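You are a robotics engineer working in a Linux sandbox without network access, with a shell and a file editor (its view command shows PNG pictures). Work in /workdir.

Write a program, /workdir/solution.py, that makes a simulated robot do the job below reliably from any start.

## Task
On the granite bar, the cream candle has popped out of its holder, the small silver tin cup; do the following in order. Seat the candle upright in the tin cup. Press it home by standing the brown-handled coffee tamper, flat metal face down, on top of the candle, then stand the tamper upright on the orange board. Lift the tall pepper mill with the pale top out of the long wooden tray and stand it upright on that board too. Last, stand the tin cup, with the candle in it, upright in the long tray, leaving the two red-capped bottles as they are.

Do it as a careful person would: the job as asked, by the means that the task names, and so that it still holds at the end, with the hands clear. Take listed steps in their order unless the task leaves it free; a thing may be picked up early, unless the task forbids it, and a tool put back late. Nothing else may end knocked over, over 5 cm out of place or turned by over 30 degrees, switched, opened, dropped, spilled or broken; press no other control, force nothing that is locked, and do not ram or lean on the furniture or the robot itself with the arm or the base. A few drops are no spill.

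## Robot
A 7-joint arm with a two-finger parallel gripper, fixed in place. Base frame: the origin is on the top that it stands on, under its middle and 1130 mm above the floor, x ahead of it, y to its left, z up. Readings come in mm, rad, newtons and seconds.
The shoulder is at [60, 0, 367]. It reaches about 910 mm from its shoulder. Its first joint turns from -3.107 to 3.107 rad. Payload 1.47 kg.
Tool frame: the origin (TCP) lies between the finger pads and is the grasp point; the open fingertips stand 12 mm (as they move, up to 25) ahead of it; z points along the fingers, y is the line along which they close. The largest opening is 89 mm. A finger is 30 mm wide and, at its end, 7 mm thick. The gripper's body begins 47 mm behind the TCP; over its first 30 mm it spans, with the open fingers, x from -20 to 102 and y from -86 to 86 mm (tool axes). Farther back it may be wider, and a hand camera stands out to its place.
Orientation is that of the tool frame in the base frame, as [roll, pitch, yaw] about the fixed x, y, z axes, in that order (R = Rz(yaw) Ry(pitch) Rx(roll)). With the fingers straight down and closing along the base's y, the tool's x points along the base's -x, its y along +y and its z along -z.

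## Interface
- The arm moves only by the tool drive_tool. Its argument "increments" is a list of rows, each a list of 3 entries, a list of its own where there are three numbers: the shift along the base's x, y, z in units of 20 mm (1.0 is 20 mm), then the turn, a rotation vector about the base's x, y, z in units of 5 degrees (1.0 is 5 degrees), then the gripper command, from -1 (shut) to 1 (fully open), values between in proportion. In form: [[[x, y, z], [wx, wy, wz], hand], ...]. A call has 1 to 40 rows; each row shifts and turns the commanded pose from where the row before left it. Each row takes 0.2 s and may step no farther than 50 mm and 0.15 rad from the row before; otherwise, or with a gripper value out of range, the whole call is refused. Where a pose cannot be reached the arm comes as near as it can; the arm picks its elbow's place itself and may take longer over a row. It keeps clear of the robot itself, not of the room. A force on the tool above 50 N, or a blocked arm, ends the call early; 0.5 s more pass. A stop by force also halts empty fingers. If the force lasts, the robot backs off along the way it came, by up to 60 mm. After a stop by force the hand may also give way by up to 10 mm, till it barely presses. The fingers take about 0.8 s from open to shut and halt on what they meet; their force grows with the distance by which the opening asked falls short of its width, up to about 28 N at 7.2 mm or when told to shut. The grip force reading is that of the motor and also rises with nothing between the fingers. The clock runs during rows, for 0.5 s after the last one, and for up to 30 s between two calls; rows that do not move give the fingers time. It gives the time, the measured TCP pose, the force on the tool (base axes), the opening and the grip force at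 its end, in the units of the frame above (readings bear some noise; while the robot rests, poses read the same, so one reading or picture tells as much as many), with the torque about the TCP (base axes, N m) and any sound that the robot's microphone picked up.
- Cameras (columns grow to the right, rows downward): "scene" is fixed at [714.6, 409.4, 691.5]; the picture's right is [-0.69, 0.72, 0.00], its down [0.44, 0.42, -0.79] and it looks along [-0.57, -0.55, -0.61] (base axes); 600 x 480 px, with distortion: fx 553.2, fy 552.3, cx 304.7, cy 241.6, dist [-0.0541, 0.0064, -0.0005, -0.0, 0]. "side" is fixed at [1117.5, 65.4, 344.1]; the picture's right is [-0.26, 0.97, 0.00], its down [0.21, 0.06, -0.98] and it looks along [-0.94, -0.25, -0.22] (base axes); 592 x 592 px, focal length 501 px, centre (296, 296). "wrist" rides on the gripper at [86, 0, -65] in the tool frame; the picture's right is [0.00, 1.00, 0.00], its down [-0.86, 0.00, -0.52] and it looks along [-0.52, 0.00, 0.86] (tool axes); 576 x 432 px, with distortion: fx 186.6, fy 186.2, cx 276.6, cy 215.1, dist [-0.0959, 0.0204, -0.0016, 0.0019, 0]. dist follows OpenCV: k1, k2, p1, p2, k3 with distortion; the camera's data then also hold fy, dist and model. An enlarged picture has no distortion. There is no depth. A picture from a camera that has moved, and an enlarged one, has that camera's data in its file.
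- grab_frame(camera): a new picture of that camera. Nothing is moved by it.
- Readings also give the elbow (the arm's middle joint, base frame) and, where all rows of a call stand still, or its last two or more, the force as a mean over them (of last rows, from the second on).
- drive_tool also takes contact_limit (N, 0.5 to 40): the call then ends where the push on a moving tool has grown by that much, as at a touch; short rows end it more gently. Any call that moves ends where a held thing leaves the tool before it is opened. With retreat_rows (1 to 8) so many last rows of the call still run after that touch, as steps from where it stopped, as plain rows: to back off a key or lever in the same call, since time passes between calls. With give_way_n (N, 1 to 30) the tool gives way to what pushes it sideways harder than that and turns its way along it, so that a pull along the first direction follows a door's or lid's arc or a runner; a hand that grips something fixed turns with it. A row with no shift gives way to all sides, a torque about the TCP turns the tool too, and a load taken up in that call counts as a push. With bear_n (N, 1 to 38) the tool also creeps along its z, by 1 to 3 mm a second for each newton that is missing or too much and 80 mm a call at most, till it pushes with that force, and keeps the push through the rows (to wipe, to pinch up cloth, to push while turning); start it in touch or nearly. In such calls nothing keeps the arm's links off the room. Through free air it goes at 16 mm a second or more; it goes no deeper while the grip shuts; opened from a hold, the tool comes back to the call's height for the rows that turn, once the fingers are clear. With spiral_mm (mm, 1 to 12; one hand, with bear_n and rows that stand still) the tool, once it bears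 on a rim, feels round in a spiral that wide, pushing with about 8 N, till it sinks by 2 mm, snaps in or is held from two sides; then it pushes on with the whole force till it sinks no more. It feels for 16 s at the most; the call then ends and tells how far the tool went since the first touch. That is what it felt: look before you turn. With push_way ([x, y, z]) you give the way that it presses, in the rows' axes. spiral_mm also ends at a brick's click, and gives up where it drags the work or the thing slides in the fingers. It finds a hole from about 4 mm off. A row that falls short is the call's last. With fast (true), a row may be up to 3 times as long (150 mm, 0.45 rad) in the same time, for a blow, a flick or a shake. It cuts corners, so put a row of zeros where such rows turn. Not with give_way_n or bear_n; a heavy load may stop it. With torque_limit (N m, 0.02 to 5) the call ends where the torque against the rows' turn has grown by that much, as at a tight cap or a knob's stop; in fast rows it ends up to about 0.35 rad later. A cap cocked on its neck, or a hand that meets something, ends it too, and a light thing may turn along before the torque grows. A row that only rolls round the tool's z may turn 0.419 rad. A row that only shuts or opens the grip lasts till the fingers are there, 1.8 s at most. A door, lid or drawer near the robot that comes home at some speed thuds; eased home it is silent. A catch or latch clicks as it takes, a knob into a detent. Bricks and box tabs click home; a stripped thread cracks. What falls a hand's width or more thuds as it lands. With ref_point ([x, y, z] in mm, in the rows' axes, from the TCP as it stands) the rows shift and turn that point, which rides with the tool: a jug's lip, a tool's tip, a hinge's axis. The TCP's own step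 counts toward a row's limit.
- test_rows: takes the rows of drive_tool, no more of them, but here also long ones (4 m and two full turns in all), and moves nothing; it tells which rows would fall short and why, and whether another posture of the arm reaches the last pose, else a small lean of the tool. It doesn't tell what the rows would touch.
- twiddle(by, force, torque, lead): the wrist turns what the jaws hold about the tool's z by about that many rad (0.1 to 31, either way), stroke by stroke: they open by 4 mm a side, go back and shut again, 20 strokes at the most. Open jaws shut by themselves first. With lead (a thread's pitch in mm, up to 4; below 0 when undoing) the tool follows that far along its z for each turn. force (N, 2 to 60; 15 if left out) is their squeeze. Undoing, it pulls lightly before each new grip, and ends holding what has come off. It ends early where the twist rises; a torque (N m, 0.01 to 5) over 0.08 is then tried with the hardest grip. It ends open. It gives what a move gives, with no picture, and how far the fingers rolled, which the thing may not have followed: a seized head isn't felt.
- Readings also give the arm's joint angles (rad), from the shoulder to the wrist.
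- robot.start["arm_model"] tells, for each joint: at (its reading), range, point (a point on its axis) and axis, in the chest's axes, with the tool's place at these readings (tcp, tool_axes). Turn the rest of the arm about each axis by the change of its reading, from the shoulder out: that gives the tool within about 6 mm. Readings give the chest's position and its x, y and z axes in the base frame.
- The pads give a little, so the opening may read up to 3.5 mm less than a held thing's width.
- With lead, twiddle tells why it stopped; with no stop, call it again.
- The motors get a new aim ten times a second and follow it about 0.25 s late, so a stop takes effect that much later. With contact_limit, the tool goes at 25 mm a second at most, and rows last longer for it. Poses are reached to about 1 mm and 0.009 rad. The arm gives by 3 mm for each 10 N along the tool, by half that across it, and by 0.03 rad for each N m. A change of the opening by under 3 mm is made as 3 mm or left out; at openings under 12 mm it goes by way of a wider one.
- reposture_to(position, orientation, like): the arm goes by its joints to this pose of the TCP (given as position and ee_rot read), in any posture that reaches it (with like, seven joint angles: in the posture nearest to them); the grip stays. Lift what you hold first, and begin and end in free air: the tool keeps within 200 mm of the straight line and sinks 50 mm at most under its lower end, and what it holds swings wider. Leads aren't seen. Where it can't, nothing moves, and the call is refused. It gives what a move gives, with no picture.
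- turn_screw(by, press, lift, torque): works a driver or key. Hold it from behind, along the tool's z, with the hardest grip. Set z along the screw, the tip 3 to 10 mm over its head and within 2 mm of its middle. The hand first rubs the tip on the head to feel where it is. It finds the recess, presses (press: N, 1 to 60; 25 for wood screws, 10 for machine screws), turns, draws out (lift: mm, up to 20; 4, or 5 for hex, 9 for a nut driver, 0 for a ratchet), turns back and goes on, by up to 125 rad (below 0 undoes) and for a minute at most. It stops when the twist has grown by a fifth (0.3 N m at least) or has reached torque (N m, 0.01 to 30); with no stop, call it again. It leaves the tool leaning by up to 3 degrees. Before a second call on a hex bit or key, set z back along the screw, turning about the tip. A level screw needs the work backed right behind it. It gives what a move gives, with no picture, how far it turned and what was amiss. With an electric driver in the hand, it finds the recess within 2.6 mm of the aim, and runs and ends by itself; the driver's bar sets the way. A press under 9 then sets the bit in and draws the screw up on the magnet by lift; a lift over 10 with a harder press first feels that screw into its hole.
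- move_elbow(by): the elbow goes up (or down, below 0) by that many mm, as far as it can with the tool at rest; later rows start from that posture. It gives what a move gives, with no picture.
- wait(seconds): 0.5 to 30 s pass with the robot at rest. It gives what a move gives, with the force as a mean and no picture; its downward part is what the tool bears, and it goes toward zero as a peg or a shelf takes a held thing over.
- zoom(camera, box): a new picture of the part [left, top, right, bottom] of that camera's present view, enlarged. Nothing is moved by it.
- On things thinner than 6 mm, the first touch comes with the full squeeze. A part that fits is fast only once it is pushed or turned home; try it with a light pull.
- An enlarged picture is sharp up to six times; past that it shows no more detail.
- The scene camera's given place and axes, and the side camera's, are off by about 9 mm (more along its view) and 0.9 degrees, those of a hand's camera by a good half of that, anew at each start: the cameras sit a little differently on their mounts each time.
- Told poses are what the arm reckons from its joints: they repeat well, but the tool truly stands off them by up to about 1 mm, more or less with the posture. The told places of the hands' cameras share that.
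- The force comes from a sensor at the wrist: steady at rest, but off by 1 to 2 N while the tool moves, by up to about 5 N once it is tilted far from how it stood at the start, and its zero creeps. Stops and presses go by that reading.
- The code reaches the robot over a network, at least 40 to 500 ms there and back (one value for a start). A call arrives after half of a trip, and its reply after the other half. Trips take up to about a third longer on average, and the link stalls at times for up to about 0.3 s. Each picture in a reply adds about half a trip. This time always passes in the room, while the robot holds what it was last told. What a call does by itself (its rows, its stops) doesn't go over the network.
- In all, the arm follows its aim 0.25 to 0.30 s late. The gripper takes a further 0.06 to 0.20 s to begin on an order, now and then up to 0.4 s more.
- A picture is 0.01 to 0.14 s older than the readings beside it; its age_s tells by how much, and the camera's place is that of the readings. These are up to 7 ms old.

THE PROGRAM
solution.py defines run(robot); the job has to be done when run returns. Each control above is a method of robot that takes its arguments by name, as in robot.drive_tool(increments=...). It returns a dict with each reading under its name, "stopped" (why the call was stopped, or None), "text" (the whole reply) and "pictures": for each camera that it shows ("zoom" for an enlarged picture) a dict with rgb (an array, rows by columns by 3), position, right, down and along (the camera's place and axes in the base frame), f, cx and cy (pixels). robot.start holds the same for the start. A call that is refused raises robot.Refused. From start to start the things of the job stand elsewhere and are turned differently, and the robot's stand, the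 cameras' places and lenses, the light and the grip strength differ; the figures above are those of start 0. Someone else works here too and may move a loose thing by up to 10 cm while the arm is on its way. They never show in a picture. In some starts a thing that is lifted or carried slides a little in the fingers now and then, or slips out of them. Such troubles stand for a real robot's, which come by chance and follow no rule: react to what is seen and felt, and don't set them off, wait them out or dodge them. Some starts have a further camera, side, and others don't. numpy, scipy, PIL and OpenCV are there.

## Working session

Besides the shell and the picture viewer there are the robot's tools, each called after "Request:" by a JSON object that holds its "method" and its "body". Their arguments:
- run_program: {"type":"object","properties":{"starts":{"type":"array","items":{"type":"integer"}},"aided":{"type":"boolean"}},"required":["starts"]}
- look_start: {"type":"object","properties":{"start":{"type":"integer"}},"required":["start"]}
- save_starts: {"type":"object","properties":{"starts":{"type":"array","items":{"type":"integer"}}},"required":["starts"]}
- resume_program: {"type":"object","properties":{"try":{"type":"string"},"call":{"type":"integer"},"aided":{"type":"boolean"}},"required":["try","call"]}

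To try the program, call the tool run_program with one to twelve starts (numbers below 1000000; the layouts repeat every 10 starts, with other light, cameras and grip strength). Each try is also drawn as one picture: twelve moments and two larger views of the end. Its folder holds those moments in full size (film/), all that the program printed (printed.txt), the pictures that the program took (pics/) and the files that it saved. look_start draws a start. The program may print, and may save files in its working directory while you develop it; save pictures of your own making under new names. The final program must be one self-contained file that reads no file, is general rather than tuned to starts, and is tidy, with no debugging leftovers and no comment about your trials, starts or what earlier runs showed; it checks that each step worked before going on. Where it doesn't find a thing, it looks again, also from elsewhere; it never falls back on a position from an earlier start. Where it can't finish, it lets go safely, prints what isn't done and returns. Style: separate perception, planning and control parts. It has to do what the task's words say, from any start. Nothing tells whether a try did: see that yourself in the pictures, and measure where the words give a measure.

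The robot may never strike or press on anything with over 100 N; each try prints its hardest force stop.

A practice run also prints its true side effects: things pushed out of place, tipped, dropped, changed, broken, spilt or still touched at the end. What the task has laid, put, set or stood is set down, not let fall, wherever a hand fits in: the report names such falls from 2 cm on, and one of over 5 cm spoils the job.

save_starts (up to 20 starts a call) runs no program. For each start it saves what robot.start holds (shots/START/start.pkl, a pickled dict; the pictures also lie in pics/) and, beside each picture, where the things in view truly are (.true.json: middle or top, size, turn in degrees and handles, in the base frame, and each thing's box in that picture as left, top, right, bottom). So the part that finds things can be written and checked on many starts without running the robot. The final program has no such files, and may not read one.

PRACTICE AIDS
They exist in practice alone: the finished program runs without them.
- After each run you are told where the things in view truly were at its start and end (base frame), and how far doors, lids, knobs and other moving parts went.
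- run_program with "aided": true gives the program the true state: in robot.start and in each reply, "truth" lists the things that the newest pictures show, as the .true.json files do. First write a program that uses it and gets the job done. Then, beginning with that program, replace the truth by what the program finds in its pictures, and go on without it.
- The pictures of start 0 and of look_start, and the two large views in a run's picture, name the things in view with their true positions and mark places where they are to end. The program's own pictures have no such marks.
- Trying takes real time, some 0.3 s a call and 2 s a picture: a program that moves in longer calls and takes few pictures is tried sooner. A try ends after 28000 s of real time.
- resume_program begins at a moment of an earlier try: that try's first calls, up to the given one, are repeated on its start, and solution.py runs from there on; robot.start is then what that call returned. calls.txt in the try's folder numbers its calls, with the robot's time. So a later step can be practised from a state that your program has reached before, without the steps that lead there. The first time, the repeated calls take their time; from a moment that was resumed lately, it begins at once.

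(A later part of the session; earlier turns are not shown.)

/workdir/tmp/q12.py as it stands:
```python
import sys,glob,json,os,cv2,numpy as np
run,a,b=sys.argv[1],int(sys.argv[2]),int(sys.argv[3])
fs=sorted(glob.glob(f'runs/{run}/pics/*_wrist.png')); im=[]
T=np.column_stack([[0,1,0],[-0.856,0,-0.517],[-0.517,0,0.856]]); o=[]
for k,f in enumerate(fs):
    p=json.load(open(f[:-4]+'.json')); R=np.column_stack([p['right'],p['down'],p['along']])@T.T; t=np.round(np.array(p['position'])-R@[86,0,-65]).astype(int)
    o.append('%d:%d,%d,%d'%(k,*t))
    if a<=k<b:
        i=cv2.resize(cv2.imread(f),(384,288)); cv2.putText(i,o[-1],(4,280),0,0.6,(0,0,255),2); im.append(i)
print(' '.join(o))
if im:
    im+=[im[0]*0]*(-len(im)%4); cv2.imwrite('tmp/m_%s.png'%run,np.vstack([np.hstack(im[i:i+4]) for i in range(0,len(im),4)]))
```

Request:
{"method": "run_program", "body": {"starts": [48,49,50,51,52,53,54,55,56,57]}}

```text
start 48: the program ran to its end; ended at 398 s after 210 calls; force stops 0; side effects: none; picture: runs/028_start48/film.png
truly, at the start (base frame, mm): candle middle [436.0, -45.0, 35.0], turned 154.0 degrees; tin cup middle [302.0, -95.0, 25.0], turned -176.0 degrees; tamper middle [390.0, 316.0, 43.0], turned 131.0 degrees; orange board middle [340.0, 90.0, 2.0], turned 90.0 degrees; pepper pot middle [271.0, -300.0, 136.0], turned 90.0 degrees; wooden tray middle [270.0, -380.0, 31.0], turned 90.0 degrees; microwave power dial middle [398.0, 421.0, 212.0], turned to 180.0 degrees (shut 0.0, open 180.0); microwave timer dial middle [398.0, 421.0, 106.0], turned to -0.0 degrees (shut 0.0, open 300.0); microwave door middle [159.0, 448.0, 154.0], turned to 0.0 degrees (shut 0.0, open 100.0)
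truly, at the end (base frame, mm): candle middle [274.0, -293.0, 51.0], turned 177.0 degrees; tin cup middle [274.0, -294.0, 38.0], turned -153.0 degrees; tamper middle [429.0, 125.0, 47.0], turned 128.0 degrees; orange board middle [340.0, 90.0, 2.0], turned 90.0 degrees; pepper pot middle [270.0, 106.0, 128.0], turned 89.0 degrees; wooden tray middle [270.0, -381.0, 31.0], turned 90.0 degrees; microwave power dial middle [398.0, 421.0, 212.0], turned to 180.0 degrees (shut 0.0, open 180.0); microwave timer dial middle [398.0, 421.0, 106.0], turned to -0.0 degrees (shut 0.0, open 300.0); microwave door middle [159.0, 448.0, 154.0], turned to 0.0 degrees (shut 0.0, open 100.0); rice packet middle [173.0, 590.0, 384.0], turned 0.0 degrees; dark plate middle [125.0, 590.0, 303.0], turned 90.0 degrees; salt packet middle [90.0, 590.0, 384.0], turned 0.0 degrees
truly, parts that move: microwave power dial turns from 0 (shut) to 180 (open) degrees: 180 at the start, 180 to 180 on the way, 180 at the end; microwave timer dial turns from 0 (shut) to 300 (open) degrees: -0 at the start, -0 to -0 on the way, -0 at the end; microwave door turns from 0 (shut) to 100 (open) degrees: 0 at the start, 0 to 0 on the way, 0 at the end; bottle cooler right lid slides from 0 (shut) to 470 (open) mm: 0 at the start, 0 to 0 on the way, 0 at the end; bottle cooler left lid slides from 0 (shut) to 470 (open) mm: 460 at the start, 460 to 460 on the way, 460 at the end; microwave turntable turns from 0 (shut) to 90 (open) degrees: 0 at the start, 0 to 0 on the way, 0 at the end
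The job is done.

start 49: the program ran to its end; ended at 470 s after 209 calls; force stops 0; side effects: none; picture: runs/028_start49/film.png
truly, at the start (base frame, mm): candle middle [417.0, -36.0, 35.0], turned -32.0 degrees; tin cup middle [273.0, -3.0, 25.0], turned -9.0 degrees; tamper middle [400.0, 431.0, 43.0], turned 30.0 degrees; orange board middle [284.0, 197.0, 2.0], turned 111.0 degrees; pepper pot middle [271.0, -250.0, 136.0], turned 90.0 degrees; wooden tray middle [270.0, -330.0, 31.0], turned 90.0 degrees; microwave power dial middle [398.0, 471.0, 212.0], turned to 180.0 degrees (shut 0.0, open 180.0); microwave timer dial middle [398.0, 471.0, 106.0], turned to -0.0 degrees (shut 0.0, open 300.0); microwave door middle [159.0, 498.0, 154.0], turned to 0.0 degrees (shut 0.0, open 100.0); rice packet middle [173.0, 640.0, 384.0], turned 0.0 degrees; dark plate middle [125.0, 640.0, 303.0], turned 90.0 degrees; salt packet middle [90.0, 640.0, 384.0], turned 0.0 degrees
truly, at the end (base frame, mm): candle middle [270.0, -244.0, 51.0], turned -18.0 degrees; tin cup middle [270.0, -244.0, 38.0], turned 5.0 degrees; tamper middle [358.0, 262.0, 47.0], turned 57.0 degrees; orange board middle [284.0, 197.0, 2.0], turned 111.0 degrees; pepper pot middle [265.0, 191.0, 128.0], turned 87.0 degrees; wooden tray middle [270.0, -331.0, 31.0], turned 90.0 degrees; microwave power dial middle [398.0, 471.0, 212.0], turned to 180.0 degrees (shut 0.0, open 180.0); microwave timer dial middle [398.0, 471.0, 106.0], turned to -0.0 degrees (shut 0.0, open 300.0); microwave door middle [159.0, 498.0, 154.0], turned to 0.0 degrees (shut 0.0, open 100.0); rice packet middle [173.0, 640.0, 384.0], turned 0.0 degrees; dark plate middle [125.0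, 640.0, 303.0], turned 90.0 degrees; salt packet middle [90.0, 640.0, 384.0], turned 0.0 degrees
truly, parts that move: microwave power dial turns from 0 (shut) to 180 (open) degrees: 180 at the start, 180 to 180 on the way, 180 at the end; microwave timer dial turns from 0 (shut) to 300 (open) degrees: -0 at the start, -0 to -0 on the way, -0 at the end; microwave door turns from 0 (shut) to 100 (open) degrees: 0 at the start, 0 to 0 on the way, 0 at the end; bottle cooler right lid slides from 0 (shut) to 470 (open) mm: 0 at the start, 0 to 0 on the way, 0 at the end; bottle cooler left lid slides from 0 (shut) to 470 (open) mm: 460 at the start, 460 to 460 on the way, 460 at the end; microwave turntable turns from 0 (shut) to 90 (open) degrees: 0 at the start, 0 to 0 on the way, 0 at the end
The job is done.

start 50: the program ran to its end; ended at 402 s after 205 calls; force stops 0; side effects: none; picture: runs/028_start50/film.png
truly, at the start (base frame, mm): candle middle [435.0, -144.0, 35.0], turned -54.0 degrees; tin cup middle [219.0, -171.0, 25.0], turned -12.0 degrees; tamper middle [371.0, 135.0, 43.0], turned 56.0 degrees; orange board middle [340.0, -10.0, 2.0], turned 90.0 degrees; pepper pot middle [271.0, -400.0, 136.0], turned 90.0 degrees; wooden tray middle [270.0, -480.0, 31.0], turned 90.0 degrees; microwave power dial middle [398.0, 321.0, 212.0], turned to 180.0 degrees (shut 0.0, open 180.0); microwave timer dial middle [398.0, 321.0, 106.0], turned to -0.0 degrees (shut 0.0, open 300.0)
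truly, at the end (base frame, mm): candle middle [271.0, -394.0, 51.0], turned -23.0 degrees; tin cup middle [271.0, -394.0, 38.0], turned 19.0 degrees; tamper middle [430.0, 26.0, 47.0], turned 57.0 degrees; orange board middle [340.0, -10.0, 2.0], turned 90.0 degrees; pepper pot middle [318.0, -11.0, 128.0], turned 90.0 degrees; wooden tray middle [270.0, -481.0, 31.0], turned 90.0 degrees; microwave power dial middle [398.0, 321.0, 212.0], turned to 180.0 degrees (shut 0.0, open 180.0); microwave timer dial middle [398.0, 321.0, 106.0], turned to -0.0 degrees (shut 0.0, open 300.0); microwave door middle [159.0, 348.0, 154.0], turned to 0.0 degrees (shut 0.0, open 100.0); tea box middle [365.0, 500.0, 375.0], turned 10.0 degrees; rice packet middle [173.0, 490.0, 384.0], turned 0.0 degrees; dark plate middle [125.0, 490.0, 303.0], turned 90.0 degrees; salt packet middle [90.0, 490.0, 384.0], turned 0.0 degrees
truly, parts that move: microwave power dial turns from 0 (shut) to 180 (open) degrees: 180 at the start, 180 to 180 on the way, 180 at the end; microwave timer dial turns from 0 (shut) to 300 (open) degrees: -0 at the start, -0 to -0 on the way, -0 at the end; microwave door turns from 0 (shut) to 100 (open) degrees: 0 at the start, 0 to 0 on the way, 0 at the end; bottle cooler right lid slides from 0 (shut) to 470 (open) mm: 0 at the start, 0 to 0 on the way, 0 at the end; bottle cooler left lid slides from 0 (shut) to 470 (open) mm: 460 at the start, 460 to 460 on the way, 460 at the end; microwave turntable turns from 0 (shut) to 90 (open) degrees: 0 at the start, 0 to 0 on the way, 0 at the end
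The job is done.

start 51: the program ran to its end; ended at 450 s after 225 calls; force stops 0; side effects: none; picture: runs/028_start51/film.png
truly, at the start (base frame, mm): candle middle [466.0, -248.0, 35.0], turned 126.0 degrees; tin cup middle [118.0, -263.0, 25.0], turned 137.0 degrees; tamper middle [418.0, 211.0, 43.0], turned 102.0 degrees; orange board middle [294.0, 11.0, 2.0], turned -71.0 degrees; pepper pot middle [271.0, -400.0, 136.0], turned 90.0 degrees; wooden tray middle [270.0, -480.0, 31.0], turned 90.0 degrees; vinegar bottle middle [271.0, -495.0, 130.0], turned -105.0 degrees; vinegar bottle middle [271.0, -575.0, 130.0], turned -143.0 degrees; straw mat middle [301.0, -468.0, 2.0], its own corners [[403.0, -703.0, 2.0], [401.0, -246.0, 2.0], [204.0, -237.0, 2.0], [206.0, -694.0, 2.0]], 100% lying open; napkin dispenser middle [290.0, -825.0, 75.0], turned 0.0 degrees
truly, at the end (base frame, mm): candle middle [270.0, -395.0, 52.0], turned -173.0 degrees; tin cup middle [269.0, -395.0, 38.0], turned -162.0 degrees; tamper middle [370.0, 76.0, 47.0], turned 103.0 degrees; orange board middle [294.0, 11.0, 2.0], turned -71.0 degrees; pepper pot middle [265.0, 1.0, 128.0], turned 104.0 degrees; wooden tray middle [270.0, -481.0, 31.0], turned 90.0 degrees; microwave power dial middle [398.0, 321.0, 212.0], turned to 180.0 degrees (shut 0.0, open 180.0); microwave timer dial middle [398.0, 321.0, 106.0], turned to -0.0 degrees (shut 0.0, open 300.0); microwave door middle [159.0, 348.0, 154.0], turned to 0.0 degrees (shut 0.0, open 100.0); rice packet middle [173.0, 490.0, 384.0], turned 0.0 degrees; dark plate middle [125.0, 490.0, 303.0], turned 90.0 degrees; salt packet middle [90.0, 490.0, 384.0], turned 0.0 degrees
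truly, parts that move: microwave power dial turns from 0 (shut) to 180 (open) degrees: 180 at the start, 180 to 180 on the way, 180 at the end; microwave timer dial turns from 0 (shut) to 300 (open) degrees: -0 at the start, -0 to -0 on the way, -0 at the end; microwave door turns from 0 (shut) to 100 (open) degrees: 0 at the start, 0 to 0 on the way, 0 at the end; bottle cooler left lid slides from 0 (shut) to 470 (open) mm: 460 at the start, 460 to 460 on the way, 460 at the end; bottle cooler right lid slides from 0 (shut) to 470 (open) mm: 0 at the start, 0 to 0 on the way, 0 at the end; microwave turntable turns from 0 (shut) to 90 (open) degrees: 0 at the start, 0 to 0 on the way, 0 at the end
The job is done.

start 52: the program ran to its end; ended at 523 s after 222 calls; force stops 0; side effects: none; picture: runs/028_start52/film.png
truly, at the start (base frame, mm): candle middle [442.0, -283.0, 35.0], turned -21.0 degrees; tin cup middle [108.0, -209.0, 25.0], turned 178.0 degrees; tamper middle [377.0, 188.0, 43.0], turned -125.0 degrees; orange board middle [340.0, -10.0, 2.0], turned 90.0 degrees; pepper pot middle [271.0, -400.0, 136.0], turned 90.0 degrees; wooden tray middle [270.0, -480.0, 31.0], turned 90.0 degrees; vinegar bottle middle [271.0, -495.0, 130.0], turned -105.0 degrees; vinegar bottle middle [271.0, -575.0, 130.0], turned -143.0 degrees; straw mat middle [301.0, -468.0, 2.0], its own corners [[403.0, -703.0, 2.0], [401.0, -246.0, 2.0], [204.0, -237.0, 2.0], [206.0, -694.0, 2.0]], 100% lying open
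truly, at the end (base frame, mm): candle middle [271.0, -396.0, 52.0], turned 54.0 degrees; tin cup middle [270.0, -396.0, 38.0], turned -112.0 degrees; tamper middle [430.0, 26.0, 47.0], turned -125.0 degrees; orange board middle [340.0, -10.0, 2.0], turned 90.0 degrees; pepper pot middle [317.0, -9.0, 128.0], turned 89.0 degrees; wooden tray middle [270.0, -482.0, 31.0], turned 90.0 degrees; microwave power dial middle [398.0, 321.0, 212.0], turned to 180.0 degrees (shut 0.0, open 180.0); microwave timer dial middle [398.0, 321.0, 106.0], turned to -0.0 degrees (shut 0.0, open 300.0); microwave door middle [159.0, 348.0, 154.0], turned to 0.0 degrees (shut 0.0, open 100.0); rice packet middle [173.0, 490.0, 384.0], turned 0.0 degrees; dark plate middle [125.0, 490.0, 303.0], turned 90.0 degrees; salt packet middle [90.0, 490.0, 384.0], turned 0.0 degrees
truly, parts that move: microwave power dial turns from 0 (shut) to 180 (open) degrees: 180 at the start, 180 to 180 on the way, 180 at the end; microwave timer dial turns from 0 (shut) to 300 (open) degrees: -0 at the start, -0 to -0 on the way, -0 at the end; microwave door turns from 0 (shut) to 100 (open) degrees: 0 at the start, 0 to 0 on the way, 0 at the end; bottle cooler left lid slides from 0 (shut) to 470 (open) mm: 460 at the start, 460 to 460 on the way, 460 at the end; bottle cooler right lid slides from 0 (shut) to 470 (open) mm: 0 at the start, 0 to 0 on the way, 0 at the end; microwave turntable turns from 0 (shut) to 90 (open) degrees: 0 at the start, 0 to 0 on the way, 0 at the end
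The job is done.

start 53: the program ran to its end; ended at 502 s after 246 calls; force stops 0; side effects: none; picture: runs/028_start53/film.png
truly, at the start (base frame, mm): candle middle [391.0, -143.0, 35.0], turned -54.0 degrees; tin cup middle [132.0, -199.0, 25.0], turned 60.0 degrees; tamper middle [371.0, 182.0, 43.0], turned 143.0 degrees; orange board middle [340.0, -10.0, 2.0], turned 90.0 degrees; pepper pot middle [274.0, -374.0, 136.0], turned -93.0 degrees; wooden tray middle [270.0, -480.0, 31.0], turned 90.0 degrees; microwave power dial middle [398.0, 321.0, 212.0], turned to 180.0 degrees (shut 0.0, open 180.0); microwave timer dial middle [398.0, 321.0, 106.0], turned to -0.0 degrees (shut 0.0, open 300.0); microwave door middle [159.0, 348.0, 154.0], turned to 0.0 degrees (shut 0.0, open 100.0)
truly, at the end (base frame, mm): candle middle [271.0, -395.0, 52.0], turned 22.0 degrees; tin cup middle [271.0, -395.0, 38.0], turned 136.0 degrees; tamper middle [430.0, 23.0, 47.0], turned 98.0 degrees; orange board middle [340.0, -10.0, 2.0], turned 90.0 degrees; pepper pot middle [315.0, -10.0, 128.0], turned -93.0 degrees; wooden tray middle [270.0, -481.0, 31.0], turned 90.0 degrees; microwave power dial middle [398.0, 321.0, 212.0], turned to 180.0 degrees (shut 0.0, open 180.0); microwave timer dial middle [398.0, 321.0, 106.0], turned to -0.0 degrees (shut 0.0, open 300.0); microwave door middle [159.0, 348.0, 154.0], turned to 0.0 degrees (shut 0.0, open 100.0); rice packet middle [173.0, 490.0, 384.0], turned 0.0 degrees; dark plate middle [125.0, 490.0, 303.0], turned 90.0 degrees; salt packet middle [90.0, 490.0, 384.0], turned 0.0 degrees
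truly, parts that move: microwave power dial turns from 0 (shut) to 180 (open) degrees: 180 at the start, 180 to 180 on the way, 180 at the end; microwave timer dial turns from 0 (shut) to 300 (open) degrees: -0 at the start, -0 to -0 on the way, -0 at the end; microwave door turns from 0 (shut) to 100 (open) degrees: 0 at the start, 0 to 0 on the way, 0 at the end; bottle cooler right lid slides from 0 (shut) to 470 (open) mm: 0 at the start, 0 to 0 on the way, 0 at the end; bottle cooler left lid slides from 0 (shut) to 470 (open) mm: 460 at the start, 460 to 460 on the way, 460 at the end; microwave turntable turns from 0 (shut) to 90 (open) degrees: 0 at the start, 0 to 0 on the way, 0 at the end
Setback: the tamper is not where it was
The job is done.

start 54: the program ran to its end; ended at 441 s after 222 calls; force stops 0; side effects: none; picture: runs/028_start54/film.png
truly, at the start (base frame, mm): candle middle [462.0, -231.0, 35.0], turned -142.0 degrees; tin cup middle [123.0, -215.0, 25.0], turned -8.0 degrees; tamper middle [439.0, 240.0, 43.0], turned 75.0 degrees; orange board middle [310.0, 10.0, 2.0], turned -61.0 degrees; pepper pot middle [271.0, -400.0, 136.0], turned 90.0 degrees; wooden tray middle [270.0, -480.0, 31.0], turned 90.0 degrees; microwave power dial middle [398.0, 321.0, 212.0], turned to 180.0 degrees (shut 0.0, open 180.0); microwave timer dial middle [398.0, 321.0, 106.0], turned to -0.0 degrees (shut 0.0, open 300.0); microwave door middle [159.0, 348.0, 154.0], turned to 0.0 degrees (shut 0.0, open 100.0)
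truly, at the end (base frame, mm): candle middle [269.0, -395.0, 51.0], turned -83.0 degrees; tin cup middle [269.0, -395.0, 37.0], turned 53.0 degrees; tamper middle [375.0, 85.0, 47.0], turned 75.0 degrees; orange board middle [310.0, 10.0, 2.0], turned -61.0 degrees; pepper pot middle [276.0, -10.0, 128.0], turned 89.0 degrees; wooden tray middle [271.0, -482.0, 31.0], turned 90.0 degrees; microwave power dial middle [398.0, 321.0, 212.0], turned to 180.0 degrees (shut 0.0, open 180.0); microwave timer dial middle [398.0, 321.0, 106.0], turned to -0.0 degrees (shut 0.0, open 300.0); microwave door middle [159.0, 348.0, 154.0], turned to 0.0 degrees (shut 0.0, open 100.0); rice packet middle [173.0, 490.0, 384.0], turned 0.0 degrees; dark plate middle [125.0, 490.0, 303.0], turned 90.0 degrees; salt packet middle [90.0, 490.0, 384.0], turned 0.0 degrees
truly, parts that move: microwave power dial turns from 0 (shut) to 180 (open) degrees: 180 at the start, 180 to 180 on the way, 180 at the end; microwave timer dial turns from 0 (shut) to 300 (open) degrees: -0 at the start, -0 to -0 on the way, -0 at the end; microwave door turns from 0 (shut) to 100 (open) degrees: 0 at the start, 0 to 0 on the way, 0 at the end; bottle cooler right lid slides from 0 (shut) to 470 (open) mm: 0 at the start, 0 to 0 on the way, 0 at the end; bottle cooler left lid slides from 0 (shut) to 470 (open) mm: 460 at the start, 460 to 460 on the way, 460 at the end; microwave turntable turns from 0 (shut) to 90 (open) degrees: 0 at the start, 0 to 0 on the way, 0 at the end
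The job is done.

start 55: the program ran to its end; ended at 441 s after 207 calls; force stops 0; side effects: none; picture: runs/028_start55/film.png
truly, at the start (base frame, mm): candle middle [455.0, -35.0, 35.0], turned 132.0 degrees; tin cup middle [347.0, -58.0, 25.0], turned 41.0 degrees; tamper middle [380.0, 380.0, 43.0], turned -55.0 degrees; orange board middle [282.0, 175.0, 2.0], turned 83.0 degrees; pepper pot middle [271.0, -300.0, 136.0], turned 90.0 degrees; wooden tray middle [270.0, -380.0, 31.0], turned 90.0 degrees
truly, at the end (base frame, mm): candle middle [273.0, -293.0, 52.0], turned 131.0 degrees; tin cup middle [273.0, -293.0, 38.0], turned 41.0 degrees; tamper middle [226.0, 219.0, 47.0], turned -8.0 degrees; orange board middle [282.0, 175.0, 2.0], turned 83.0 degrees; pepper pot middle [337.0, 170.0, 128.0], turned 89.0 degrees; wooden tray middle [270.0, -381.0, 31.0], turned 90.0 degrees; microwave power dial middle [398.0, 421.0, 212.0], turned to 180.0 degrees (shut 0.0, open 180.0); microwave timer dial middle [398.0, 421.0, 106.0], turned to -0.0 degrees (shut 0.0, open 300.0); microwave door middle [159.0, 448.0, 154.0], turned to 0.0 degrees (shut 0.0, open 100.0); rice packet middle [173.0, 590.0, 384.0], turned 0.0 degrees; dark plate middle [125.0, 590.0, 303.0], turned 90.0 degrees; salt packet middle [90.0, 590.0, 384.0], turned 0.0 degrees
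truly, parts that move: microwave power dial turns from 0 (shut) to 180 (open) degrees: 180 at the start, 180 to 180 on the way, 180 at the end; microwave timer dial turns from 0 (shut) to 300 (open) degrees: -0 at the start, -0 to -0 on the way, -0 at the end; microwave door turns from 0 (shut) to 100 (open) degrees: 0 at the start, 0 to 0 on the way, 0 at the end; bottle cooler right lid slides from 0 (shut) to 470 (open) mm: 0 at the start, 0 to 0 on the way, 0 at the end; bottle cooler left lid slides from 0 (shut) to 470 (open) mm: 460 at the start, 460 to 460 on the way, 460 at the end; microwave turntable turns from 0 (shut) to 90 (open) degrees: 0 at the start, 0 to 0 on the way, 0 at the end
The job is done.

start 56: the program ran to its end; ended at 366 s after 200 calls; force stops 0; side effects: none; picture: runs/028_start56/film.png
truly, at the start (base frame, mm): candle middle [465.0, -220.0, 35.0], turned 107.0 degrees; tin cup middle [192.0, -146.0, 25.0], turned -100.0 degrees; tamper middle [400.0, 214.0, 43.0], turned -135.0 degrees; orange board middle [300.0, 26.0, 2.0], turned -94.0 degrees; pepper pot middle [271.0, -400.0, 136.0], turned 90.0 degrees; wooden tray middle [270.0, -480.0, 31.0], turned 90.0 degrees; vinegar bottle middle [271.0, -495.0, 130.0], turned -105.0 degrees; vinegar bottle middle [271.0, -575.0, 130.0], turned -143.0 degrees; straw mat middle [301.0, -468.0, 2.0], its own corners [[403.0, -703.0, 2.0], [401.0, -246.0, 2.0], [204.0, -237.0, 2.0], [206.0, -694.0, 2.0]], 100% lying open
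truly, at the end (base frame, mm): candle middle [271.0, -395.0, 51.0], turned 179.0 degrees; tin cup middle [271.0, -395.0, 38.0], turned -27.0 degrees; tamper middle [396.0, 56.0, 47.0], turned -140.0 degrees; orange board middle [300.0, 26.0, 2.0], turned -94.0 degrees; pepper pot middle [280.0, 33.0, 128.0], turned 102.0 degrees; wooden tray middle [270.0, -481.0, 31.0], turned 90.0 degrees; microwave power dial middle [398.0, 321.0, 212.0], turned to 180.0 degrees (shut 0.0, open 180.0); microwave timer dial middle [398.0, 321.0, 106.0], turned to -0.0 degrees (shut 0.0, open 300.0); microwave door middle [159.0, 348.0, 154.0], turned to 0.0 degrees (shut 0.0, open 100.0); rice packet middle [173.0, 490.0, 384.0], turned 0.0 degrees; dark plate middle [125.0, 490.0, 303.0], turned 90.0 degrees; salt packet middle [90.0, 490.0, 384.0], turned 0.0 degrees
truly, parts that move: microwave power dial turns from 0 (shut) to 180 (open) degrees: 180 at the start, 180 to 180 on the way, 180 at the end; microwave timer dial turns from 0 (shut) to 300 (open) degrees: -0 at the start, -0 to -0 on the way, -0 at the end; microwave door turns from 0 (shut) to 100 (open) degrees: 0 at the start, 0 to 0 on the way, 0 at the end; bottle cooler right lid slides from 0 (shut) to 470 (open) mm: 0 at the start, 0 to 0 on the way, 0 at the end; bottle cooler left lid slides from 0 (shut) to 470 (open) mm: 460 at the start, 460 to 460 on the way, 460 at the end; microwave turntable turns from 0 (shut) to 90 (open) degrees: 0 at the start, 0 to 0 on the way, 0 at the end
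The job is done.

start 57: the program ran to its end; ended at 475 s after 214 calls; force stops 0; side effects: none; picture: runs/028_start57/film.png
truly, at the start (base frame, mm): candle middle [450.0, -80.0, 35.0], turned 90.0 degrees; tin cup middle [461.0, -187.0, 25.0], turned -41.0 degrees; tamper middle [401.0, 313.0, 43.0], turned 59.0 degrees; orange board middle [371.0, 89.0, 2.0], turned -92.0 degrees; pepper pot middle [271.0, -300.0, 136.0], turned 90.0 degrees; wooden tray middle [270.0, -380.0, 31.0], turned 90.0 degrees; vinegar bottle middle [271.0, -395.0, 130.0], turned -105.0 degrees; vinegar bottle middle [271.0, -475.0, 130.0], turned -143.0 degrees; straw mat middle [301.0, -368.0, 2.0], its own corners [[403.0, -603.0, 2.0], [401.0, -146.0, 2.0], [204.0, -137.0, 2.0], [206.0, -594.0, 2.0]], 100% lying open
truly, at the end (base frame, mm): candle middle [270.0, -296.0, 52.0], turned 84.0 degrees; tin cup middle [269.0, -296.0, 38.0], turned -41.0 degrees; tamper middle [455.0, 123.0, 47.0], turned 59.0 degrees; orange board middle [371.0, 89.0, 2.0], turned -92.0 degrees; pepper pot middle [341.0, 88.0, 128.0], turned 90.0 degrees; wooden tray middle [270.0, -381.0, 31.0], turned 90.0 degrees; microwave power dial middle [399.0, 420.0, 212.0], turned to 180.0 degrees (shut 0.0, open 180.0); microwave timer dial middle [399.0, 420.0, 106.0], turned to -0.0 degrees (shut 0.0, open 300.0); microwave door middle [159.0, 448.0, 154.0], turned to 0.0 degrees (shut 0.0, open 100.0); rice packet middle [173.0, 590.0, 384.0], turned 0.0 degrees; dark plate middle [125.0, 590.0, 303.0], turned 90.0 degrees; salt packet middle [90.0, 590.0, 384.0], turned 0.0 degrees
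truly, parts that move: microwave power dial turns from 0 (shut) to 180 (open) degrees: 180 at the start, 180 to 180 on the way, 180 at the end; microwave timer dial turns from 0 (shut) to 300 (open) degrees: -0 at the start, -0 to -0 on the way, -0 at the end; microwave door turns from 0 (shut) to 100 (open) degrees: 0 at the start, 0 to 0 on the way, 0 at the end; bottle cooler right lid slides from 0 (shut) to 470 (open) mm: 0 at the start, 0 to 0 on the way, 0 at the end; bottle cooler left lid slides from 0 (shut) to 470 (open) mm: 460 at the start, 460 to 460 on the way, 460 at the end; microwave turntable turns from 0 (shut) to 90 (open) degrees: 0 at the start, 0 to 0 on the way, 0 at the end
Setback: the fingers did not shut on the candle
The job is done.
```

```bash
cd /workdir && cp solution.py tmp/solution_028.py && python3 - <<'E'
import cv2,glob,numpy as np
im=[]
for s in range(48,58):
    f=sorted(glob.glob(f'runs/028_start{s}/film/*.png'))[-1]
    i=cv2.imread(f)[20:380,70:570]; i=cv2.resize(i,(450,324)); cv2.putText(i,str(s),(4,20),0,0.7,(0,0,255),2); im.append(i)
im+=[im[0]*0]*2
cv2.imwrite('tmp/ends028.png',np.vstack([np.hstack(im[i:i+4]) for i in range(0,12,4)]))
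E
python3 tmp/q12.py 028_start57 7 19 | cut -c1-400
```

```text
0:299,-303,321 1:302,-290,349 2:301,-90,349 3:301,111,350 4:301,241,349 5:301,-489,350 6:371,87,169 7:369,89,170 8:461,-185,150 9:451,-80,350 10:451,-81,149 11:301,241,351 12:300,111,350 13:300,-89,351 14:301,-289,350 15:301,-490,349 16:462,-188,150 17:353,-79,350 18:353,-79,149 19:353,-77,73 20:353,-77,89 21:411,-147,89 22:411,-147,144 23:463,-187,145 24:462,-187,165 25:463,-188,149 26:419,292,34
```

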